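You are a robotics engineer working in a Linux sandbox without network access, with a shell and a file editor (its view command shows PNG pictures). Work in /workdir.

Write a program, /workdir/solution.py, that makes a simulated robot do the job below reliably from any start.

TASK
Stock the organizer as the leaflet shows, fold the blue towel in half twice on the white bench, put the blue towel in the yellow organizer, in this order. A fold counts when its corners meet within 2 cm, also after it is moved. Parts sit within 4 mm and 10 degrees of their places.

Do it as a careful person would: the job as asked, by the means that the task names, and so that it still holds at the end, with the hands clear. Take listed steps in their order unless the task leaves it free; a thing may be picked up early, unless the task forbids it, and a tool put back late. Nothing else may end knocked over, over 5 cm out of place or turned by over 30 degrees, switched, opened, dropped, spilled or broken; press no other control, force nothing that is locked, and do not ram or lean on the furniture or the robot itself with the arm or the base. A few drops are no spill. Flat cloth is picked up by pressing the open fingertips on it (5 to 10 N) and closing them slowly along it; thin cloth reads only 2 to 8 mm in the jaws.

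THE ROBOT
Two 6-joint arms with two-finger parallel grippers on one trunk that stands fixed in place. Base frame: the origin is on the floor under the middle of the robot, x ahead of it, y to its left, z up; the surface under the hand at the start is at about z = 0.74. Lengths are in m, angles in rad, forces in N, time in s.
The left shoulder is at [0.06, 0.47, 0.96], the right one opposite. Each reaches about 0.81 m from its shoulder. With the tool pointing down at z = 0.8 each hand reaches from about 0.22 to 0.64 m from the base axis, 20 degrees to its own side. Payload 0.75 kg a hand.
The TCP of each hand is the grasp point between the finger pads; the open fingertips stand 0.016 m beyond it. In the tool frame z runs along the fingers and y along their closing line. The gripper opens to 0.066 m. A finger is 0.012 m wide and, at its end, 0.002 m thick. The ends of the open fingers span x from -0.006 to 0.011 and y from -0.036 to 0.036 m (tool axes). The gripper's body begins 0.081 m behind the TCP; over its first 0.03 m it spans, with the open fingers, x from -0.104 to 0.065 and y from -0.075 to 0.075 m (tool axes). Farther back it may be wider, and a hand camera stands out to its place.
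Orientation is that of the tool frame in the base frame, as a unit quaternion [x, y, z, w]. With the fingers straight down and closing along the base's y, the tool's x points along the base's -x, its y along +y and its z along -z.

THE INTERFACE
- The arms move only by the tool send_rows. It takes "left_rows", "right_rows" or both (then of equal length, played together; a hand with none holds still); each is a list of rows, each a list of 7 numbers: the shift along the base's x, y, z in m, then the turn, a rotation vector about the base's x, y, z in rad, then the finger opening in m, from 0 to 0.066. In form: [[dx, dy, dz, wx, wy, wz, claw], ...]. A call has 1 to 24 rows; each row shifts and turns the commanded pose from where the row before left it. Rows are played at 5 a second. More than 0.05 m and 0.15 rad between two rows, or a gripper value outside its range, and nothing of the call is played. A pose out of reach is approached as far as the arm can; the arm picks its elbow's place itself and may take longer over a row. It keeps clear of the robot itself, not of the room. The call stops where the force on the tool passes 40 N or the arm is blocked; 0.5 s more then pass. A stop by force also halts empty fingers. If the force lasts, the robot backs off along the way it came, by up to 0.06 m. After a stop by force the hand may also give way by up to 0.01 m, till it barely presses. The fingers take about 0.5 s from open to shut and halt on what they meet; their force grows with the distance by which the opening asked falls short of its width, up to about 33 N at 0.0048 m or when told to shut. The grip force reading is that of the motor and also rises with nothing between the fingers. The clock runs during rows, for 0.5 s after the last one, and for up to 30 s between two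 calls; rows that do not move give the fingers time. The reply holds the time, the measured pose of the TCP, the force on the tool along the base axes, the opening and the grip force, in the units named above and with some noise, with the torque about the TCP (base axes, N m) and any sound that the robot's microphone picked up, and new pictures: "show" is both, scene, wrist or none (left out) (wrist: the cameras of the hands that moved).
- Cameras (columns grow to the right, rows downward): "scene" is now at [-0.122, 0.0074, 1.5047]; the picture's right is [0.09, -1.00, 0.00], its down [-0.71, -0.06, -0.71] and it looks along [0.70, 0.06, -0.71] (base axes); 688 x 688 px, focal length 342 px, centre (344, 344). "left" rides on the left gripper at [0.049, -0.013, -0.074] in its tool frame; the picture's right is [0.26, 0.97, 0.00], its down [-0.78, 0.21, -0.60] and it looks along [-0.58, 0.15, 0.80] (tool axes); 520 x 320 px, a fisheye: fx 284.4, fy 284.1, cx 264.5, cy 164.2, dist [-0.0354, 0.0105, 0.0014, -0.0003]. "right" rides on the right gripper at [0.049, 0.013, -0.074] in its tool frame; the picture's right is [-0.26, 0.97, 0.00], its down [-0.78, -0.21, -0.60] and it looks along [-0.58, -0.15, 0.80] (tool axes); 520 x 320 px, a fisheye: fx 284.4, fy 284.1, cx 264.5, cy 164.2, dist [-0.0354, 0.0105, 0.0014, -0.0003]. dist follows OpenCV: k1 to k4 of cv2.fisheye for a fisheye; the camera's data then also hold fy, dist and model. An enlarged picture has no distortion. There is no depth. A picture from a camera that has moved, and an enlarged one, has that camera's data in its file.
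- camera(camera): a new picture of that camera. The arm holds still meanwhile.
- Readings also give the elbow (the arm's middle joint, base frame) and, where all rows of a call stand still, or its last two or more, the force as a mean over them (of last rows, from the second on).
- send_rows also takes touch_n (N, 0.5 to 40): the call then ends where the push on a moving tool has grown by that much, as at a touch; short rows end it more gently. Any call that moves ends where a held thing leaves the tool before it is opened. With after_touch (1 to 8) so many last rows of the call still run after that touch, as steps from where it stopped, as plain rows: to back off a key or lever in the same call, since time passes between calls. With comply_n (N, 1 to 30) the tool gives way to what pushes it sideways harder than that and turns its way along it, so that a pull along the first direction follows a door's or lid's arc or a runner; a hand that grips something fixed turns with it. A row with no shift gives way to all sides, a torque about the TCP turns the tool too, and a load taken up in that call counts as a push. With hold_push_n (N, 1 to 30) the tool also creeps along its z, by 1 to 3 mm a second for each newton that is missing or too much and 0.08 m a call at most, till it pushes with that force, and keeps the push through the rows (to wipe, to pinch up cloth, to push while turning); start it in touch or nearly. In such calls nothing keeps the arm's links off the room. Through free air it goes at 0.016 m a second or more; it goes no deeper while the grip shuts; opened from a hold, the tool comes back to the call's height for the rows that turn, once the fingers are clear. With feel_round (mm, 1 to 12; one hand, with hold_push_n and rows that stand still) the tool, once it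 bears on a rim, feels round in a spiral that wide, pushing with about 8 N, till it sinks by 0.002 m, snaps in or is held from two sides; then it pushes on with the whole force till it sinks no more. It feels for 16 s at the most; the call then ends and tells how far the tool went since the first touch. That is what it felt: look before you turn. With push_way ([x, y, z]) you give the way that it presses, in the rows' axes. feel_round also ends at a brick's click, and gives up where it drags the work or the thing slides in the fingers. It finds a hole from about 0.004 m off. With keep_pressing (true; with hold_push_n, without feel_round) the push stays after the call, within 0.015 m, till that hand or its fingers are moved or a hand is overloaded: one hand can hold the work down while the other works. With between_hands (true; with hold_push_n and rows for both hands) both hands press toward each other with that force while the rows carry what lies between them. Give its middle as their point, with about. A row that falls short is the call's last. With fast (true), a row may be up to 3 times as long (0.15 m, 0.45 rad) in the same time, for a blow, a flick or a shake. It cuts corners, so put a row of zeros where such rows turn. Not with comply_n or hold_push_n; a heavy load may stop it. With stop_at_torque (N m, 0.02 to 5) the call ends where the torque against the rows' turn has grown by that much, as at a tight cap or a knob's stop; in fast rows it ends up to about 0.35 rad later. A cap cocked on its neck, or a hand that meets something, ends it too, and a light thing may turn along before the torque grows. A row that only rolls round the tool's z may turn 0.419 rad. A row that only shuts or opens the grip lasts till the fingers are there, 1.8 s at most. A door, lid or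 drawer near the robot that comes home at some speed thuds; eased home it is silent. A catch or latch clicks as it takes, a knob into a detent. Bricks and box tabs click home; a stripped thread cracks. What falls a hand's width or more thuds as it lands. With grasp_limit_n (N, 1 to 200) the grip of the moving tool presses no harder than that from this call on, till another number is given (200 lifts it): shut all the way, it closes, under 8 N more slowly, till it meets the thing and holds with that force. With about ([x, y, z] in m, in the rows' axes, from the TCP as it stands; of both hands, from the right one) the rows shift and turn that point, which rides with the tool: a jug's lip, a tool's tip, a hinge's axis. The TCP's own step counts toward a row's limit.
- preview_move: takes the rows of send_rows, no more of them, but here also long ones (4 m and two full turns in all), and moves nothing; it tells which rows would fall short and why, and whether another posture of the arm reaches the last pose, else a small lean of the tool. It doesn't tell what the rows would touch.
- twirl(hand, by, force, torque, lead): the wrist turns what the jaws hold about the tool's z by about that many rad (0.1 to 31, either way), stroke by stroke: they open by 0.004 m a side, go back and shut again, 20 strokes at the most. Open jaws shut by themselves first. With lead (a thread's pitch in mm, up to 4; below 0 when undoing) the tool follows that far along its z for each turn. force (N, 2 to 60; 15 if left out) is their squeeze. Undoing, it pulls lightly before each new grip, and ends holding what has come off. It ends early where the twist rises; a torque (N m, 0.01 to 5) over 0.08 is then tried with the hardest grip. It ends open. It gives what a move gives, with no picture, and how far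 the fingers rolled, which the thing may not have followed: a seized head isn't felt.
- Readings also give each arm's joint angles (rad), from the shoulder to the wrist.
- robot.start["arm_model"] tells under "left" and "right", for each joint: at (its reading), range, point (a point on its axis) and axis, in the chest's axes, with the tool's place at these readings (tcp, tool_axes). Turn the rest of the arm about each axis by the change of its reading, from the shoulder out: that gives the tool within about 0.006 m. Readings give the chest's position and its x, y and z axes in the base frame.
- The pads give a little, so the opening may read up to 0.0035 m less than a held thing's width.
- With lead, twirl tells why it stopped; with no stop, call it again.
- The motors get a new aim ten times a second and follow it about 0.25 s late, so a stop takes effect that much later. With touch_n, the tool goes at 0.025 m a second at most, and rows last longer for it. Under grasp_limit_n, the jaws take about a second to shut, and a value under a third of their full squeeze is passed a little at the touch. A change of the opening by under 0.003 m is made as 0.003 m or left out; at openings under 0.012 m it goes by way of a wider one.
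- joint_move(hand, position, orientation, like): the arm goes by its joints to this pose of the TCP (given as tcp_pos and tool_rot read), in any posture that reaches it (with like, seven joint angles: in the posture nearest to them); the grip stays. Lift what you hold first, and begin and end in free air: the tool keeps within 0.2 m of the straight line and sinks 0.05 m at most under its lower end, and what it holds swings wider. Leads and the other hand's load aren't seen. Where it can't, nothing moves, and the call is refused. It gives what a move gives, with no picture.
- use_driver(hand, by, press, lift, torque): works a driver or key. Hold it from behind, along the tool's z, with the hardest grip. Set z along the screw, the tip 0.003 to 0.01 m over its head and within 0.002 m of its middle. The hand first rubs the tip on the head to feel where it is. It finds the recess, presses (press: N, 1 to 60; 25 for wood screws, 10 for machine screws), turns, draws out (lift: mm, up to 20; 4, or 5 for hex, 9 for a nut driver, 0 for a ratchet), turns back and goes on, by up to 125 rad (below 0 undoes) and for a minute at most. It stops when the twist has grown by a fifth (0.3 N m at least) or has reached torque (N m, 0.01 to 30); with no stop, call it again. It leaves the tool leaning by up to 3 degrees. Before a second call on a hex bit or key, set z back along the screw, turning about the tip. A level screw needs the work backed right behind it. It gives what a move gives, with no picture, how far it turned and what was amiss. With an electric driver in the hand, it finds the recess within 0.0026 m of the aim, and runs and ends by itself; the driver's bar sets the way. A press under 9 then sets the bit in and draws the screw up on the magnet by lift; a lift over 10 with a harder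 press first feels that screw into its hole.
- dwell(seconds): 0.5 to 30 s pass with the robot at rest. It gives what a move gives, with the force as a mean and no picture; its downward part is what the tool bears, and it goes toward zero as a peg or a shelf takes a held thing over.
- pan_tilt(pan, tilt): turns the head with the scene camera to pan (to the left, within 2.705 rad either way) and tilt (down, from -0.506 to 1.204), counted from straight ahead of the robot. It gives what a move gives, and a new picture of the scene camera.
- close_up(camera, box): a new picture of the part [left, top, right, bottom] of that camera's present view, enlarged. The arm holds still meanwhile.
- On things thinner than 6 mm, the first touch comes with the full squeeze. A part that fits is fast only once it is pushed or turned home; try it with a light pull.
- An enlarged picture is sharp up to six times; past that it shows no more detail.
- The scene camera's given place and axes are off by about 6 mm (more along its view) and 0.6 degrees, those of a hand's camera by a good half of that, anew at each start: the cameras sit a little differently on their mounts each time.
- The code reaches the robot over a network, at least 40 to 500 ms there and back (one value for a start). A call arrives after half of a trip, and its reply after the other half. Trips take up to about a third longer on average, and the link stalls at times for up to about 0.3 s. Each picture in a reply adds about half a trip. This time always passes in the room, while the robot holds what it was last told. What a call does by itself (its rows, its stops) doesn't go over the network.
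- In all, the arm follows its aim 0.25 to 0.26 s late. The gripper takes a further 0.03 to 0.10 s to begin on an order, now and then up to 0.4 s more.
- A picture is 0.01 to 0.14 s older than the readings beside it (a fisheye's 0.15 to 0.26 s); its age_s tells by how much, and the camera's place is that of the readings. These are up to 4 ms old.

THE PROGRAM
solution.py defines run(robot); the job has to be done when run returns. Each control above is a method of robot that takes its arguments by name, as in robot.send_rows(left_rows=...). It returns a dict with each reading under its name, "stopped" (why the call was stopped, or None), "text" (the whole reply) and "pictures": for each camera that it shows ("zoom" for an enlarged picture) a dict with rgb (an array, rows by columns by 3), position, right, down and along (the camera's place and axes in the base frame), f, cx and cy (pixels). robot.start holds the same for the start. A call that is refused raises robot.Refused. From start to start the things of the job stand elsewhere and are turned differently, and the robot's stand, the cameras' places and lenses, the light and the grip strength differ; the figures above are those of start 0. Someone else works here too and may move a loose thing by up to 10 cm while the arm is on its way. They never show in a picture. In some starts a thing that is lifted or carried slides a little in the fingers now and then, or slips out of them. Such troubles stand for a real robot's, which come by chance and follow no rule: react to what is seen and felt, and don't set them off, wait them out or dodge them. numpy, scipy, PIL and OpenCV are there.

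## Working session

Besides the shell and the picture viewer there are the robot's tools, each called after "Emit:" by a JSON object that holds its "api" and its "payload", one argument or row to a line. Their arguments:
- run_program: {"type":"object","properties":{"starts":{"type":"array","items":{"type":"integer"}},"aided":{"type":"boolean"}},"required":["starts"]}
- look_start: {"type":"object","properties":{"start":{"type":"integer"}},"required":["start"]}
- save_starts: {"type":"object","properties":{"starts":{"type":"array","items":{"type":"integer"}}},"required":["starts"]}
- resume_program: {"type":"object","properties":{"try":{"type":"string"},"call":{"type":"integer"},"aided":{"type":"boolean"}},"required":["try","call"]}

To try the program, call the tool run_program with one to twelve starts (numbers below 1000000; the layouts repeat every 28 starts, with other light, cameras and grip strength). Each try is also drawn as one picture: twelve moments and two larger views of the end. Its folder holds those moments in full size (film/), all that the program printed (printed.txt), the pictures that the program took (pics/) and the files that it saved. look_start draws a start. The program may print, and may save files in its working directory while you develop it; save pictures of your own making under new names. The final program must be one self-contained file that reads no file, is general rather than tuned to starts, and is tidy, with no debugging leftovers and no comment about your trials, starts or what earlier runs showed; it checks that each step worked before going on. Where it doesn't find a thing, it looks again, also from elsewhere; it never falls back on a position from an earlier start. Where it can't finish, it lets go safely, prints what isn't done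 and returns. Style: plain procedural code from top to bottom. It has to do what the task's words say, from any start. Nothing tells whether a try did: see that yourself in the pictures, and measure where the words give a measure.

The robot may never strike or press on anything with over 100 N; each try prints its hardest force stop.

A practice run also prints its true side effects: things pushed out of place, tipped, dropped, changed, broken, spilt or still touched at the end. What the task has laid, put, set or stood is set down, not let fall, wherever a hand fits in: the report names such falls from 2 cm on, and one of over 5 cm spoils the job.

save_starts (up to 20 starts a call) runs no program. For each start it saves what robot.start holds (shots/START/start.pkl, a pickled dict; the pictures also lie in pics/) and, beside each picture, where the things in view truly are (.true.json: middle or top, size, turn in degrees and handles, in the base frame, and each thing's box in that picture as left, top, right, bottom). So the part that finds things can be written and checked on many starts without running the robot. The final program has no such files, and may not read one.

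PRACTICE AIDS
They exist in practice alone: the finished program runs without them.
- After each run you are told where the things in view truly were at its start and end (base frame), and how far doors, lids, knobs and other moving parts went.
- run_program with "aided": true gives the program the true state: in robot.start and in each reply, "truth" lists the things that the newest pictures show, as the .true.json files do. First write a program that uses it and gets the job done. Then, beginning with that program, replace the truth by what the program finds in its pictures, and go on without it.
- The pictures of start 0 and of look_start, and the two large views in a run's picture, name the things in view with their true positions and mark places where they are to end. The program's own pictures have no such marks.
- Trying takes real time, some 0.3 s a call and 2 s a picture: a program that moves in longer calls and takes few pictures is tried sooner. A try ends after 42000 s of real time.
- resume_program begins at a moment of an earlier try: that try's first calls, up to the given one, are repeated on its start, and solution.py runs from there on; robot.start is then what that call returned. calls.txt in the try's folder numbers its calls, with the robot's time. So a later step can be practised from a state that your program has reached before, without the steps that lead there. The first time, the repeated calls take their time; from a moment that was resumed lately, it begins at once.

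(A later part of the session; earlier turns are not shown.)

```bash
cd /workdir; sed -n 1,135p dev/p3_stock.py
```

```text
# ---------------------------------------------------------------- keeping the gripper clear of things

# The gripper's rail, cameras and motor as boxes in the tool's axes: middle and half size.
BODY = [((0, 0, -0.096), (0.03, 0.075, 0.015)), ((0.056, 0, -0.082), (0.011, 0.025, 0.011)),
        ((-0.07, 0, -0.12), (0.034, 0.025, 0.025)), ((0, 0, -0.16), (0.04, 0.035, 0.05))]
MAP = level_grid((0.55, 0.05), 0.8, 0.002)[200:-200]
MARGINS = {0.002: np.inf, 0.005: 3.0, 0.009: 1.0, 0.015: 0.3}    # what it costs to come closer to a thing


def gripper_points(opening):
    parts = [finger_points(opening, side) for side in (-1, 1)]
    for middle, half in BODY:
        box = np.stack(np.meshgrid(*[np.linspace(-1, 1, int(size / 0.009) + 2) for size in half]), -1).reshape(-1, 3)
        parts.append(middle + box[(np.abs(box[:, 0]) == 1) | (box[:, 2] == 1)] * half)
    return np.vstack(parts)


def height_map(but=None):
    """How high things stand on the bench."""
    gap, local = organizer_gap(MAP), in_organizer(MAP)
    heights = np.where((-0.005 < gap) & (gap < 0) & (local[..., 0] > -0.058), WALL, ground(MAP))
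    behind, aside = at_leaflet(MAP)
    heights = np.maximum(heights, BENCH + np.clip(3 * behind + 0.015, 0, 0.29) * (aside < 0.218))
    heights = np.maximum(heights, BENCH + 0.06 * TOP['towel'])
    for nipple in NIPPLES:
        if nipple is not but and nipple['state'] in ('loose', 'seated'):
            end = nipple['length'] / 2 * nipple['axis']
            offset = MAP[..., :2] - nipple['middle'][:2]
            along = np.clip(offset @ end[:2] / max(end[:2] @ end[:2], 1e-9), -1, 1)
            top = nipple['middle'][2] + abs(end[2]) + nipple['radius'] * norm(nipple['axis'][:2])
            heights = np.maximum(heights, top * (norm(offset - along[..., None] * end[:2]) < nipple['radius'] + 0.001))
    return heights.astype(np.float32)


def widened(heights, margin):
    return cv2.dilate(heights, cv2.getStructuringElement(cv2.MORPH_ELLIPSE, (2 * round(margin / 0.002) + 1,) * 2))


def height_at(heights, points):
    cells = np.clip(np.rint((points[..., :2] - MAP[0, 0, :2]) / 0.002).astype(int), 0, np.subtract(heights.shape, 1))
    return heights[cells[..., 0], cells[..., 1]]


def sunk(heights, points, positions, axes):
    """How deep the tool's points lie under a height map, for each pose."""
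    placed = positions[..., None, :] + points @ np.swapaxes(axes, -1, -2)
    return (height_at(heights, placed) - placed[..., 2]).max(-1)


def travel(robot, hand, goal, heights, load=(), grip=None):
    """Goes up, over what stands in the way, and down to a pose, with a load given as points in the tool's axes.
    Tells whether nothing stopped it."""
    start = tcp(hand)
    points = np.vstack([gripper_points(ARM[hand]['width']), gripper_points(grip or 0), np.reshape(load, (-1, 3))])
    positions, axes = map(np.array, zip(start, *line(hand, start, goal, 0.04)))
    need = positions[:, 2] + sunk(widened(heights, 0.022), points, positions, axes) + 0.018
    need = np.max([need, np.r_[need[1:], goal[0][2]], np.r_[start[0][2], need[:-1]]], axis=0)
    k = 0
    while k < len(need) - 1:
        ahead = k + 1 + np.argmax((need[k + 1:] - need[k]) / np.arange(1, len(need) - k))
        need[k:ahead + 1] = np.linspace(need[k], need[ahead], ahead - k + 1)
        k = ahead
    positions[:, 2] = need
    way = list(zip(positions, axes))
    path = (line(hand, start, way[0], 0.025) + way[:1]) * bool(need[0] > start[0][2] + 0.004) + way[1:]
    if need[-1] > goal[0][2] + 0.004:
        path += way[-1:] + line(hand, way[-1], goal, 0.025)
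    return not follow(robot, {hand: path + path[-1:]}, grip)['stopped']


def park(robot, hand):
    for _ in range(3):
        if norm(tcp(hand)[0] - parked(hand)[0]) > 0.05:
            travel(robot, hand, parked(hand), height_map())


def look_pose(hand, near, nipple, points, worth, opening, load=None):
    """A free pose close to this one from which the hand's camera sees enough of these points, by what each is worth."""
    shifts = np.array(np.meshgrid(np.arange(-0.04, 0.07, 0.02), np.arange(-0.045, 0.05, 0.015), np.arange(0, 0.17, 0.015)))
    shifts, turns = shifts.reshape(3, -1).T, np.array([0, -0.4, 0.4, -0.9, 0.9])[:, None]
    pivot, flat = points[np.argmax(worth)], rot_z(yaw_of(hand, near))
    positions = pivot + (near[0] - pivot + shifts * [-1, 1, 1] @ flat.T) @ np.swapaxes(rot_z(turns[:, 0]), 1, 2)
    positions, axes = positions.reshape(-1, 3), np.repeat(rot_z(turns[:, 0]) @ near[1], len(shifts), axis=0)
    carried = [] if load is None else [load]
    free = reaches(hand, positions, axes, REACH + 0.005)
    bulk = np.vstack([gripper_points(opening)] + carried)
    free[free] = sunk(widened(height_map(), 0.009), bulk, positions[free], axes[free]) < -0.015
    camera, heights = ARM[hand]['camera'], height_map(nipple)
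    local = (points - positions[:, None]) @ axes
    hidden = covered(camera, finger_hulls(opening) + carried, 8)
    hidden[:12], hidden[-12:], hidden[:, :12], hidden[:, -12:] = 1, 1, 1, 1
    seen = sample(camera, local, hidden, 1) == 0
    eyes = positions + axes @ camera['pos']
    for distance in np.arange(0.016, 0.13, 0.008):
        on_the_way = points + distance * unit(eyes[:, None] - points)
        seen &= height_at(heights, on_the_way) < on_the_way[..., 2]
    costs = 2 * np.maximum(1 - seen @ worth, 0) + (5 * norm(shifts) + 0.4 * np.abs(turns)).ravel() + 10 * ~free
    log('    look pose', mm(positions[np.argmin(costs)] - near[0]), '%.2f seen %.2f' % (costs.min(), (seen @ worth)[np.argmin(costs)]))
    return positions[np.argmin(costs)], axes[np.argmin(costs)]


def point_of(hand, point):
    """Where a point given in the tool's axes is."""
    position, axes = tcp(hand)
    return position + axes @ point


def lift(robot, hand, height, step=0.006):
    position, axes = tcp(hand)
    move(robot, hand, position + height * UP, axes, step)


def lower(robot, hand, point, depth):
    """Lowers a point of the tool by the shoulder alone, so that it keeps to one arc however long that joint sticks."""
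    q = inverse(hand, *tcp(hand))
    q[1] += depth / norm((point_of(hand, point) - SHOULDER[hand])[:2])
    follow(robot, {hand: [forward(hand, q)]})


def aim(robot, hand, point, target, within, way=UP):
    """Brings a point of the tool on the line that rises this way from a target, with the waist and the wrist,
    which have the least friction."""
    def place(q):
        position, axes = forward(hand, q)
        offset = position + axes @ point - target
        return (offset - offset[2] * way)[:2]

    for _ in range(4):
        q = inverse(hand, *tcp(hand))
        if norm(place(q)) < within:
            break
        turns = np.eye(6)[[0, 4]]
        slopes = np.column_stack([place(q + 0.001 * turn) - place(q) for turn in turns]) / 0.001
```

```bash
cd /workdir; sed -n 135,552p dev/p3_stock.py
```

```text
        slopes = np.column_stack([place(q + 0.001 * turn) - place(q) for turn in turns]) / 0.001
        step = np.linalg.solve(slopes.T @ slopes + 0.0005 * np.eye(2), -slopes.T @ place(q))
        follow(robot, {hand: [forward(hand, q + np.clip(step, -0.04, 0.04) @ turns)]})


# ---------------------------------------------------------------- planning how to move a nipple

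PADS = np.array([0.0015, 0, 0.008])    # the point of the tool that is put on a nipple's axis
GRIPS = [(tilt, depth) for tilt in (0, 0.15, 0.3, 0.42, 0.55, 0.68, 0.8, 0.95, -0.15, -0.3, -0.55, -0.8, -0.95, 1.25, 1.55)
         for depth in (0.009, 0.018, 0.032)]
UPRIGHT = rot_z(np.radians(np.arange(0, 360, 15)))
ENDWISE = np.array([abs(tilt) < 1 for tilt, _ in GRIPS])    # the grips with which a nipple can be stood up
AWKWARD = np.array([10 * max(tilt - 0.35, 0) + 3 * max(-tilt, 0) for tilt, _ in GRIPS])    # for finding a hole


def opening_for(nipple):
    return 2 * nipple['radius'] + 0.013


def frames_of(nipple):
    """The turns that take an upright nipple to this one's pose and leave the fingers' closing line level."""
    if nipple['axis'][2] > 0.7:
        return UPRIGHT
    return np.array([rot_z(bearing(nipple['axis']) + end) @ rot_y(way * np.pi / 2) for end in (0, np.pi) for way in (-1, 1)])


def grasps(hand, nipple, middle, frames, layers):
    """For each grip, the cost and the pose of the best way to hold the nipple at this place."""
    tilts, depths = np.array(GRIPS).T
    axes = frames @ (rot_y(-tilts) @ DOWN)[:, None]
    positions = middle + frames[..., 2] * (nipple['length'] / 2 - depths)[:, None, None] - axes @ PADS
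    positions[..., 2] += 0.003 * (frames is not UPRIGHT)
    fine = reaches(hand, positions, axes) & reaches(hand, positions + 0.12 * UP, axes, REACH + 0.012)
    fine &= ((depths < nipple['length'] / 2) & (ENDWISE | (frames is not UPRIGHT)))[:, None]
    q = np.abs(inverse(hand, positions, axes))
    costs = np.where(fine, 0.3 * q[..., 3] + 0.1 * q[..., 5], np.inf)
    costs += (2 * tilts ** 2 + 0.3 * (tilts < 0) + np.select([depths < 0.01, depths > 0.02], [0.5, 0.2]))[:, None]
    costs += 2 * np.bincount(nipple['failed'], minlength=len(GRIPS))[:, None]
    points = gripper_points(opening_for(nipple))
    for margin, cost in MARGINS.items():
        left = np.isfinite(costs)
        costs[left] += np.where(sunk(layers[margin], points, positions[left], axes[left]) > -margin / 2, cost, 0)
    best = np.arange(len(GRIPS)), costs.argmin(1)
    return costs[best], list(zip(positions[best], axes[best]))


def carry_plan(hand, picks, puts, then):
    """The best grip for taking a nipple and putting it down, to be seated or left standing or lying."""
    grip = np.argmin(picks[0] + puts[0])
    return {'cost': (picks[0] + puts[0])[grip], 'hand': hand, 'grip': grip, 'pick': picks[1][grip], 'put': puts[1][grip], 'then': then}


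def free_spots(heights, room):
    spots = MAP[40:240:16, 120:540:16].reshape(-1, 3).copy()
    spots[:, 2] = ground(spots)
    return spots[(height_at(widened(heights, room), spots) < np.minimum(spots[:, 2], FLOOR) + 0.001) & (bench_margin(spots) > room - 0.005)]


def plan_move(nipple, aside=False):
    """The best way to the nipple's hole: straight there, or first to a free spot where it can be gripped anew."""
    heights, lying = height_map(nipple), nipple['axis'][2] < 0.7
    layers = {margin: widened(heights, margin) for margin in MARGINS}
    picks = {hand: grasps(hand, nipple, nipple['middle'], frames_of(nipple), layers) for hand in ARM}
    seats = {hand: grasps(hand, nipple, seat_of(nipple) + 0.004 * UP, UPRIGHT, layers) for hand in ARM}
    seats = {hand: (costs + AWKWARD, poses) for hand, (costs, poses) in seats.items()}
    best = min((carry_plan(hand, picks[hand], seats[hand], 'seated') for hand in ARM), key=lambda plan: plan['cost'])
    if aside or lying:
        best['cost'] = np.inf
    hands = [hand for hand in ARM if picks[hand][0].min() < np.inf]
    for spot in free_spots(heights, 0.04) if hands and best['cost'] > 3.5 else ():
        if norm((spot - nipple['middle'])[:2]) > 0.08 * aside:
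            there = {hand: grasps(hand, nipple, spot + nipple['length'] / 2 * UP, UPRIGHT, layers) for hand in ARM}
            plan = min((carry_plan(hand, picks[hand], there[hand], 'standing') for hand in hands), key=lambda plan: plan['cost'])
            onward = min(99, *((there[hand][0] + seats[hand][0]).min() for hand in ARM))
            plan.update(spot=spot, cost=plan['cost'] + 2 + onward + 0.5 * norm(spot - nipple['middle']))
            best = min(best, plan, key=lambda plan: plan['cost'])
    for spot in free_spots(heights, 0.065) if lying and best['cost'] > 50 else ():
        for hand in hands:
            frames = frames_of({'axis': at(unit((spot - SHOULDER[hand])[:2]), 0)})
            there = grasps(hand, nipple, spot + nipple['radius'] * UP, frames, layers)
            plan = carry_plan(hand, picks[hand], there, 'lying')
            plan['cost'] += 12 + there[0][ENDWISE].min()
            best = min(best, plan, key=lambda plan: plan['cost'])
    return best


def next_move():
    """The nipple to move next and its plan: brass before black, and short before long unless that is hard."""
    todo = in_state('loose')
    row, options = [nipple for nipple in todo if nipple['kind'] == todo[0]['kind']], []
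    for nipple in row:
        options.append((nipple, plan_move(nipple)))
        if options[-1][1]['cost'] < 12:
            break
    best = min(options, key=lambda option: option[1]['cost'])
    if best[1]['cost'] < 50:
        return best
    for nipple in sorted(todo, key=lambda other: norm(other['middle'][:2] - row[0]['middle'][:2]))[1:]:
        if not nipple['moves'] and norm(nipple['middle'][:2] - row[0]['middle'][:2]) < 0.15:
            plan = plan_move(nipple, aside=True)
            if plan['cost'] < np.inf:
                return nipple, plan
    return row[0], None


# ---------------------------------------------------------------- keeping track of the things

def place_organizer(pose):
    ORGANIZER['pose'] = pose
    for nipple in NIPPLES:
        if nipple['state'] == 'seated':
            nipple['middle'] = seat_of(nipple)


def in_state(state):
    return [nipple for nipple in NIPPLES if nipple['state'] == state]


def look_over_bench(robot):
    """Parks the arms and finds the organizer, the leaflet and the towel with the scene camera. Returns its views."""
    for hand in ARM:
        park(robot, hand)
    for middle, half in (((0.55, 0.03), 0.31), ((0.5, 0.0), 0.45), ((0.5, -0.1), 0.26)):
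        views = [scene_look(robot, middle, half), scene_look(robot, (0.66, -0.36), 0.26), scene_look(robot, (0.38, -0.42), 0.26)]
        pose = find_organizer(views[0])
        if pose is not None and find_leaflet(views[:2]):
            break
    else:
        raise GiveUp('the organizer or the leaflet is not to be seen')
    if not in_state('seated') or organizer_gap(organizer_corners(pose)).max() > 0.015:
        place_organizer(pose)
    TOP['towel'] = is_blue(sample(views[0], MAP + 0.02 * UP)) & (bench_margin(MAP) > 0.03)
    return views


def bore_shows(view, nipple):
    """How much of a seated nipple's dark bore shows at the height of its top."""
    tops = level_grid(nipple['middle'], 0.0045, 0.001, FLOOR + nipple['length']).reshape(-1, 1, 3)
    bore, rim = (sample(view, tops + np.array(ring(0, radius, range(0, 360, 30)))[:, ::-1], view['classes'])[..., 2].mean(1)
                 for radius in (0.6 * nipple['bore'], nipple['radius'] - 0.001))
    return (bore - rim * (nipple['kind'] == 'brass')).max()


def check_nipples(robot, views):
    """Counts the nipples as lost that don't show where they are thought to be. Returns a view of the organizer."""
    block = read_view(scene_zoom(robot, on_organizer([-0.09, 0], BLOCK + 0.03), 0.18), 'scene')
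    keep_views([block], 'b')
    for nipple in in_state('seated'):
        log('   check', nipple['name'], '%.2f' % bore_shows(block, nipple))
        if bore_shows(block, nipple) < 0.55:
            nipple['state'] = 'lost'
    for nipple in in_state('loose'):
        others = [other for other in NIPPLES if other is not nipple]
        score = fit_resting([without(bench_only(view), others) for view in views], nipple, row_of(nipple))[1]
        log('   check', nipple['name'], '%.2f' % score)
        if score < 0.15:
            nipple['state'] = 'lost'
    return block


def search_nipples(robot, hand_views):
    """Looks for the lost nipples, on the bare bench first, from the head and then from the hands."""
    views = look_over_bench(robot)
    views = [bench_only(view) for view in views + [check_nipples(robot, views)] + hand_views]
    known = [np.vstack([at(corner, z) for corner in organizer_corners() for z in (BENCH, WALL + 0.004)])]
    if TOP['towel'].any():
        known.append(np.vstack([MAP[TOP['towel']] + [0, y, z] for y, z in ((0.012, 0), (-0.012, 0), (0, 0.03))]))
    for hand, poses in ((None, []), ('right', [pair[1] for pair in SURVEY[::2]]), ('left', [pair[0] for pair in SURVEY[6:]])):
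        if in_state('lost'):
            for pose in poses:
                travel(robot, hand, (np.add(pose[:3], [-0.02, 0, 0.02]), tool(*pose[3:])), height_map(), grip=OPEN)
                views.append(bench_only(hand_look(robot, hand)))
            if hand:
                park(robot, hand)
            keep_views(views)
            find_nipples([blanked(view, known) for view in views], ['standing', 'lying'])
            find_nipples(views, ['standing', 'lying'])
    for nipple in in_state('loose'):
        if norm(nipple['middle'] - seat_of(nipple)) < 0.007 and nipple['axis'][2] > 0.7:
            nipple.update(state='seated', middle=seat_of(nipple))


def foot_of(nipple, held):
    """The lower end of a held nipple, whose middle and axis are given in the tool's axes."""
    return held[0] - nipple['length'] / 2 * held[1]


def fit_held(view, pose, nipple, held):
    """How the nipple sits in the fingers now: it may have slid along or across itself, or swung between the pads."""
    def sitting(rows):
        middles = held[0] - PADS + rows[:, :3] @ [np.cross([0, 1, 0], held[1]), [0, 1, 0], held[1]]
        return PADS + np.einsum('nij,nj->ni', rot_y(rows[:, 3]), middles), rot_y(rows[:, 3]) @ held[1]

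    def score(rows):
        middles, axes = sitting(rows)
        middles, axes = pose[0] + middles @ pose[1].T, axes @ pose[1].T
        end_on = ramp(nipple_axes(view['pos'], middles, axes)[1][:, 0], 0.94, 0.98)    # then one rim passes for all its edges
        return (0.5 * nipple_scores([view], nipple, middles, axes) + 2 * nipple_edges(view, nipple, middles, axes)
                - 0.02 * np.log1p(np.abs(rows / steps)).sum(1) - (0.1 + 0.3 * end_on) * ramp(np.abs(rows[:, 3]), 0.06, 0.3))

    steps = np.array([0.001, 0.0005, 0.001, 0.01])
    rows = np.array(np.meshgrid(np.arange(-6, 7, 2), 0, np.arange(-12, 13, 2), np.arange(-60, 61, 4))).reshape(4, -1).T * steps
    starts = [np.zeros(4), *rows[np.argsort(-score(rows))[:4]]]
    row = max((climb(score, start, steps, 3) for start in starts), key=lambda fit: fit[1])[0]
    return tuple(part[0] for part in sitting(row[None]))


def upright_at(nipple, held, axes, foot):
    """The tool's pose, near these axes, that has the held nipple upright with its foot there."""
    axis = axes @ held[1]
    axes = rot(unit(np.cross(axis, UP)) * np.arccos(min(axis[2], 1))) @ axes
    return foot - axes @ foot_of(nipple, held), axes


def look_at_held(robot, hand, nipple, held):
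    """Returns the hand's view without the nipples, and how the held one sits in the fingers."""
    view, (position, axes) = hand_look(robot, hand), tcp(hand)
    held = fit_held(view, (position, axes), nipple, held)
    nipple.update(middle=position + axes @ held[0], axis=axes @ held[1])
    keep('over', hand, view, nipple, held)
    return without(view, NIPPLES), held


# ---------------------------------------------------------------- stocking the organizer

# Where to aim from a hole's middle, away from the shoulder and to the side, as long as the nipple lands on the rim.
NUDGES = 0.001 * np.array([(0, 0), (0, 0), (-1.3, 0), (0, 1.3), (0, -1.3), (1.3, 0), (0, 0), (-1.5, 1.5), (-1.5, -1.5), (1.5, 1.5), (1.5, -1.5), (-2.6, 0)])


def holding(hand, nipple):
    return abs(ARM[hand]['width'] + 0.001 - 2 * nipple['radius']) < 0.003


def take(robot, nipple, plan, hand_views):
    """Looks at the nipple from close by and grips it. Returns its middle and axis in the tool's axes, or None."""
    hand, (position, axes), opening = plan['hand'], plan['pick'], opening_for(nipple)
    outline = nipple_outline(nipple, nipple['middle'], nipple['axis'], 0.003)
    hover = look_pose(hand, (position - 0.045 * axes[:, 2], axes), nipple, outline, np.full(len(outline), 1 / len(outline)), OPEN)
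    travel(robot, hand, hover, height_map(), grip=OPEN)
    hand_views.append(hand_look(robot, hand))
    row, score = fit_closely(without(hand_views[-1], [other for other in NIPPLES if other is not nipple]), nipple)
    log('  look %.2f' % score, mm(row - row_of(nipple), 1)); keep('look', hand, hand_views[-1], nipple)
    if score < 1.05:
        nipple['not_at'].append(nipple['middle'][:2])
        nipple['state'] = 'lost'
        return None
    turn = rot_z((row - row_of(nipple))[2:].sum())
    offset, axes = turn @ (position - nipple['middle']), turn @ axes
    rest_at(nipple, row)
    position = nipple['middle'] + offset
    hand_views.clear()
    hold_still(robot, hand, [opening])
    if travel(robot, hand, (position + 0.022 * UP, axes), height_map(nipple)):
        aim(robot, hand, PADS, position + axes @ PADS, 0.0012)
        move(robot, hand, position, axes, 0.012)
        aim(robot, hand, PADS, position + axes @ PADS, 0.0012)
        hold_still(robot, hand, [0, 0])
    log('    shut w', ARM[hand]['width'], mm(tcp(hand)[0] - position, 1))
    if not holding(hand, nipple):
        let_go_of(robot, hand, nipple, 'lost')
        return None
    plan['pick'] = position, axes = tcp(hand)
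    nipple['state'] = 'held'
    middle, axis = (nipple['middle'] - position) @ axes * [1, 0, 1], unit(nipple['axis'] @ axes * [1, 0, 1])
    return middle, axis * np.copysign(1, axis @ plan['put'][1][2])


def let_go_of(robot, hand, nipple, state):
    hold_still(robot, hand, [opening_for(nipple)])
    lift(robot, hand, 0.04, 0.02)
    nipple['state'] = state


def stand(robot, hand, nipple, held, axes, spot):
    """Stands the held nipple on the bench or in the tray."""
    foot = at(spot, ground(spot))
    travel(robot, hand, upright_at(nipple, held, axes, foot + 0.02 * UP), height_map(), nipple_outline(nipple, *held))
    if not holding(hand, nipple):
        return let_go_of(robot, hand, nipple, 'lost')
    held = look_at_held(robot, hand, nipple, held)[1]
    move(robot, hand, *upright_at(nipple, held, axes, foot + 0.007 * UP), 0.008)
    lift(robot, hand, foot[2] - 0.002 - point_of(hand, foot_of(nipple, held))[2], 0.004)
    rest_at(nipple, point_of(hand, foot_of(nipple, held))[:2])
    log('    stood', mm(point_of(hand, foot_of(nipple, held)) - foot, 1))
    let_go_of(robot, hand, nipple, 'loose')


def lay(robot, hand, nipple, held, pose):
    """Lays the held nipple down, with the tool in this pose."""
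    travel(robot, hand, (pose[0] + 0.02 * UP, pose[1]), height_map(), nipple_outline(nipple, *held))
    move(robot, hand, *pose, 0.006)
    rest_at(nipple, np.r_[point_of(hand, held[0])[:2], bearing(tcp(hand)[1] @ held[1])])
    let_go_of(robot, hand, nipple, 'loose' if holding(hand, nipple) else 'lost')


def rake(robot, nipple):
    """Rolls a nipple that lies out of the hands' reach toward the robot with the fingertips. Tells whether there was room."""
    TOP['heights'] = widened(height_map(nipple), 0.006)
    middle, opening = at(nipple['middle'], ground(nipple['middle']) + 0.006), min(nipple['length'] - 0.016, 0.05)
    for hand in ARM if nipple['axis'][2] < 0.7 else ():
        way = np.cross(UP, nipple['axis'])
        way *= np.copysign(1, way @ (middle - SHOULDER[hand]))
        pose, stroke = level_tips(hand, middle + 0.045 * way, bearing(way), 0.3, 0.95), np.outer(np.arange(0, 0.085, 0.008), -way)
        swept = nipple_outline(nipple, nipple['middle'], nipple['axis']) + 0.75 * stroke[:, None]
        if (pose is not None and sunk(TOP['heights'], gripper_points(opening), pose[0] + stroke, pose[1]).max() < 0
                and height_at(TOP['heights'], swept).max() < middle[2]):
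            log('RAKE', hand)
            if travel(robot, hand, pose, height_map(), grip=opening):
                follow(robot, {hand: [(position, pose[1]) for position in pose[0] + stroke]})
            lift(robot, hand, 0.04, 0.02)
            return True
    return False


def sinks_in(robot, hand, foot, target):
    """Lowers the foot of a held nipple through a target in a hole's mouth, but no further than makes a light push on the rim.
    Tells whether it went in."""
    def height():
        return point_of(hand, foot)[2] - target[2]

    for _ in range(3):
        if height() > 0.008:
            lower(robot, hand, foot, height() - 0.006)
    arm = target - SHOULDER[hand]
    aim(robot, hand, foot, target, 0.0004, UP - at(arm, 0) * arm[2] / (arm[:2] @ arm[:2]))
    if norm((point_of(hand, foot) - target)[:2]) > 0.008:
        return False
    out = rot_z(bearing(arm))  #dev
    log('      aimed', mm((point_of(hand, foot) - target) @ out, 1), ARM[hand]['force'])
    lag, sent, give = 0, 0, np.interp(norm(tcp(hand)[0] - HAND * tcp(hand)[1][:, 2] - SHOULDER[hand]), [0.45, 0.58], [0.0055, 0.009])
    start = height()
    while lag < give and height() > -0.0055:
        before, step = height(), 0.0035 + 0.5 * max(height(), 0)
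        lower(robot, hand, foot, step)
        sent += step
        lag += (step - before + height()) * (1 if abs(height()) < 0.003 else 0.5)
        log('      sink', mm((point_of(hand, foot) - target) @ out, 1), mm(lag, 1), ARM[hand]['force'])
    if height() > -0.0055:
        lower(robot, hand, foot, start - height() - sent - 0.004)
        return False
    return True


def measure_hole(robot, hand, nipple, held, axes):
    """Brings the held nipple over its hole, by way of a pose from which that shows. Returns what fit_block does."""
    ways = heading(np.linspace(0, 2 * np.pi, 16, endpoint=False)).T
    empty = [other for other in NIPPLES if other['state'] != 'seated']
    rims = on_organizer(np.vstack([other['place'] + 1.2 * other['hole'] * ways for other in empty]), BLOCK + 0.001)
    worth = np.repeat([0.065 if other is nipple else 0.03 for other in empty], len(ways))
    over = upright_at(nipple, held, axes, on_organizer(nipple['place'], BLOCK + 0.018))
    aside = look_pose(hand, over, nipple, rims, worth, ARM[hand]['width'], nipple_outline(nipple, *held))
    views = []
    for pose in [aside, over][int(norm(aside[0] - over[0]) < 0.001):]:
        if holding(hand, nipple) and norm(tcp(hand)[0] - pose[0]) > 0.01:
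            travel(robot, hand, pose, height_map(), nipple_outline(nipple, *held))
        if not holding(hand, nipple):
            return None, held
        view, held = look_at_held(robot, hand, nipple, held)
        views.append(view)
    return fit_block(views, nipple), held


def seat(robot, hand, nipple, held, axes):
    """Lowers the held nipple into its hole. Returns how it sits in the fingers if it is still held."""
    mouth = None
    for attempt, nudge in enumerate(NUDGES):
        h0, m0 = held, on_organizer(nipple['place'], BLOCK) if mouth is None else mouth
        if attempt % 3 == 0:
            measured, held = measure_hole(robot, hand, nipple, held, axes)
        else:
            view, held = look_at_held(robot, hand, nipple, held)
            measured = fit_block([view], nipple)
        if not holding(hand, nipple):
            return let_go_of(robot, hand, nipple, 'lost')
        log('    over', None if measured is None else mm(measured[0] - m0, 1), 'dfoot', mm(foot_of(nipple, held) - foot_of(nipple, h0), 1))
        if measured is not None:
            mouth = measured[0]
            place_organizer(measured[1])
        elif attempt % 3 == 0:
            break
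        foot = foot_of(nipple, held)
        move(robot, hand, *upright_at(nipple, held, axes, mouth + 0.011 * UP), 0.006)
        if sinks_in(robot, hand, foot, mouth + rot_z(bearing(mouth - SHOULDER[hand]))[:, :2] @ nudge):
            log('       True', attempt)
            lift(robot, hand, mouth[2] - BLOCK + FLOOR + 0.003 - point_of(hand, foot)[2], 0.005)
            held = look_at_held(robot, hand, nipple, held)[1]
            log('      end', mm(point_of(hand, foot_of(nipple, held)) - mouth, 1), ARM[hand]['force'])
            if point_of(hand, foot_of(nipple, held))[2] < mouth[2] - 0.008:
                nipple.update(middle=seat_of(nipple), axis=UP)
                return let_go_of(robot, hand, nipple, 'seated')
        lift(robot, hand, mouth[2] + 0.018 - point_of(hand, foot_of(nipple, held))[2], 0.008)
    return held


def move_nipple(robot, nipple, plan, hand_views):
    hand, origin = plan['hand'], nipple['middle']
    log('MOVE', nipple['name'], hand, 'cost %.1f' % plan['cost'], GRIPS[plan['grip']], plan['then'], plan.get('spot', ''))
    park(robot, 'left' if hand == 'right' else 'right')
    hand_views.clear()
    held = take(robot, nipple, plan, hand_views)
    if held is None:
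        return
    if plan['then'] == 'lying':
        lay(robot, hand, nipple, held, plan['put'])
    elif plan['then'] == 'standing':
        stand(robot, hand, nipple, held, plan['put'][1], plan['spot'])
    else:
        held = seat(robot, hand, nipple, held, plan['put'][1])
        if held is not None:
            log('BACK')
            nipple['failed'].append(plan['grip'])
            stand(robot, hand, nipple, held, plan['pick'][1], origin)
            look_over_bench(robot)


def stock_organizer(robot, hand_views):
    """Puts the nipples into their holes. Those that aren't found or can't be gripped are tried again after the others."""
    views = look_over_bench(robot)
```

```bash
cd /workdir; ls dev | head -150; wc dev/p*.py; cat dev/b.sh; cat dev/t27.py; cat dev/sum.sh
```

```text
an1.py
an2.py
an3.py
an4.py
an5.py
an6.py
an7.py
an8.py
b.sh
base.py
c1.py
c2.py
c3.py
c4.py
c5.py
cal0.py
cal1.py
chain.py
chain2.py
chain3.py
cloth.py
copt.py
crop.py
cz.py
e1.py
e10.py
e11.py
e12.py
e13.py
e14.py
e15.py
e16.py
e17.py
e18.py
e19.py
e2.py
e20.py
e21.py
e22.py
e23.py
e24.py
e25.py
e27.py
e28.py
e29.py
e3.py
e30.py
e31.py
e32.py
e33.py
e34.py
e35.py
e36.py
e37.py
e38.py
e39.py
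e4.py
e40.py
e41.py
e42.py
e43.py
e44.py
e45.py
e46.py
e47.py
e48.py
e49.py
e5.py
e50.py
e51.py
e52.py
e6.py
e60.py
e7.py
e8.py
e9.py
f1v.py
f2v.py
fac.py
g2.py
gr.py
jit.py
js.py
js2.py
kin0.py
kv.py
lib.py
mm.py
mock.py
mont.py
motion.py
mv.py
n_ver.py
old
old_p2_114.py
old_p3_114.py
old_p5_026.py
old_p5_054.py
old_p5_073.py
old_p5_080.py
old_p5_081.py
old_p5_082.py
old_p5_085.py
old_p5_098.py
old_p5_107.py
old_p5_114.py
old_p5_117.py
old_p5_118.py
old_p6_045.py
old_p6_048.py
old_p6_052.py
old_p6_053.py
old_p6_054.py
old_p6_073.py
old_p6_080.py
old_p6_081.py
old_p6_082.py
old_p6_085.py
old_p6_098.py
old_p6_107.py
old_p6_114.py
old_p6_117.py
old_p6_118.py
p1_core.py
p2_see.py
p3_stock.py
p4_slide.py
p5_towel.py
p6_fold.py
pm.py
queue.json
r.sh
r1.py
r2.py
s1.py
s2.py
sc.py
seq.py
sheet0.py
show.py
sp.py
sum.sh
sv.py
t1.py
t12.py
t14.py
t18.py
t22.py
t24.py
t25.py
   484   2647  22188 dev/p1_core.py
   413   2715  21821 dev/p2_see.py
   576   3662  29873 dev/p3_stock.py
   124    785   6368 dev/p4_slide.py
   803   5574  43942 dev/p5_towel.py
   302   2077  16081 dev/p6_fold.py
     8     19    435 dev/pm.py
  2710  17479 140708 total
#!/bin/bash
# b.sh expfile... : build solution.py from the parts + dev helpers + experiment
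cd /workdir; cat dev/p[0-8]_*.py dev/x_*.py > solution.py; for f in "$@"; do cat dev/$f >> solution.py; done

def rect(x0, y0, x1, y1, turn=0):
    P = np.array([(x0, y0), (x1, y0), (x1, y1), (x0, y1)]); P = P.mean(0) + (P - P.mean(0)) @ rot_z(turn)[:2, :2].T
    return np.vstack([np.linspace(a, b, int(norm(a - b) / 0.002), endpoint=False) for a, b in zip(P, np.roll(P, -1, 0))])
def run(robot):
    global look_at_towel, corner_in, shove, wheel, edge_in
    resumed(robot, '066_start0/top00.pkl'); D = pickle.load(open('/workdir/runs/066_start0/top00.pkl', 'rb'))
    for h in ARM: ARM[h]['camera'] = mounted(hand_view(robot, h), tcp(h))
    E = float(os.environ['E']); TOP['edges'] = TOP['edges'].copy(); TOP['edges'][0] = E; LEAFLET['pose'] = LEAFLET['pose'] + [max(E - 0.255, 0), 0, 0]
    for n in NIPPLES: n.update(state='seated', middle=seat_of(n), axis=UP)
    TOP['towel'] = False; TOP['heights'] = widened(height_map(), 0.012); global pair_gap; pair_gap = lambda: 0; PAR.update(open1=0.05,open2=0.058,push1=13,push2=20)
    b, l = np.roll(SIDES, int(os.environ['S'])); x, y = fold_corner(); S = {'now': rect(x, y, x + l, y + b)}
    def look_at_towel(robot):
        stand_aside(robot); TOWEL['camera'] = D['cam']; return S['now']
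    _shove, _wheel = shove, wheel
    def shove(robot, point, end, turn, level=CLOTH):
        ok = _shove(robot, point, end, turn, level)
        if ok: S['now'] = end + (S['now'] - point) @ rot_z(turn)[:2, :2].T
        return ok
    def wheel(robot, middle, axis, half, place, turn):
        ok = _wheel(robot, middle, axis, half, place, turn); log('WHEEL', ok)
        if ok: S['now'] = place + (S['now'] - middle) @ rot_z(turn)[:2, :2].T
        return ok
    def after(name, now):
        f = globals()[name]
        def g(*a, **k): log('==', name); r = f(*a, **k); S['now'] = now(); return r
        globals()[name] = g
    _fa = fold_across; global_ = globals()
    def fa(robot, pair, length, layers):
        log('== fold', layers); r = _fa(robot, pair, length, layers); m = TOWEL['middle']; w = edge_length(pair)
        S['now'] = rect(m[0] - length / 4, m[1] - w / 2, m[0] + length / 4, m[1] + w / 2); return r
    global_['fold_across'] = fa
    after('draw_into_tray', lambda: rect(0.48, -0.31, 0.65, -0.16))
    corner_in = lambda cam, corner, w=0: corner['point'] + 0.002
    edge_in = lambda *a: -0.003
    _sa = spread_at; global_['spread_at'] = lambda *a: np.minimum(_sa(*a), 0.002)
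    keep = look_at_towel(robot)
    def poly(P): P = np.array(P); return np.vstack([np.linspace(a, b, int(norm(a - b) / 0.002), endpoint=False) for a, b in zip(P, np.roll(P, -1, 0))])
    _te = take_end
    def te(robot, hand, way, turn):
        p = tips('left' if hand == 'right' else 'right')[:2]; s = SIDE[hand]; S['diag'] = not way[0]
        S['now'] = poly([(p[0], p[1]), (p[0], p[1] + 0.42), (p[0] - 0.22, p[1] + 0.2)] if way[0] else [p + (0, 0.21 * s), p + (-0.07 * s, 0.12 * s), p, p + (0.07 * s, 0.12 * s)])
        r = _te(robot, hand, way, turn); log('== end', hand, r, mm(tips('left') if 'tip' in ARM['left'] else 0), mm(tips('right') if 'tip' in ARM['right'] else 0)); return r
    global_['take_end'] = te
    _ht = hang_taut
    def ht(robot):
        r = _ht(robot)
        if not S.get('diag'): lead_cloth(robot, {'left': [[*(tips('right') + [0, 0.28, 0]), ARM['left']['yaw']]]})
        return r
    global_['hang_taut'] = ht
    log('== pair'); open_towel(robot, keep); look_at_towel(robot); TOWEL['pairs'] = 3
    log('== hang'); open_towel(robot, keep); look_at_towel(robot); S['now'] = keep
    log('FOLDED', fold_towel(robot)); log('PUT', put_towel_in(robot)); log('STILL', folded_in_tray(robot)); log('UNDO'); open_towel(robot, S['now'])
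_fo = follow
def follow(robot, paths, grip=None, **o):
    if len(paths) == 2:
        n = max(map(len, paths.values())); P = [p + p[-1:] * (n - len(p)) for p in (paths['left'], paths['right'])]; g = list(map(hands_gap, *P))
        if min(g) < 0.022: log('      PATHGAP', mm(min(g)), mm(paths['left'][-1][0]), mm(paths['right'][-1][0]))
    return _fo(robot, paths, grip, **o)
#!/bin/bash
for d in $(ls -d /workdir/runs/$1_start* | sort -V); do echo "== ${d##*start}"; grep -E " TOP |FOLD|IN |GIVEUP|LAID|  seed " $d/log.txt | awk '{ if ($2=="TOP") {if ($4!="end" && $4!="F1" && $4!="F2" && $4!="turned" && $4!="T") printf "%s:%s%s@%s ", $3,$4,($4 ~ /pair|hang|pull/ ? $5 : ""),$1} else if ($2=="FOLD1") printf "[F1 %s] ", $NF; else if ($2=="FOLD2") printf "[F2 %s %s] ", $4, $NF; else if ($2=="LAID") printf "L%s%s/%s ", $3,$4,($3==2?$6:$5); else if ($2=="seed") printf "seed%s ", $NF; else printf "[%s %s %s %s] ", $2,$3,$4,$6 } END {print ""}'; done
```

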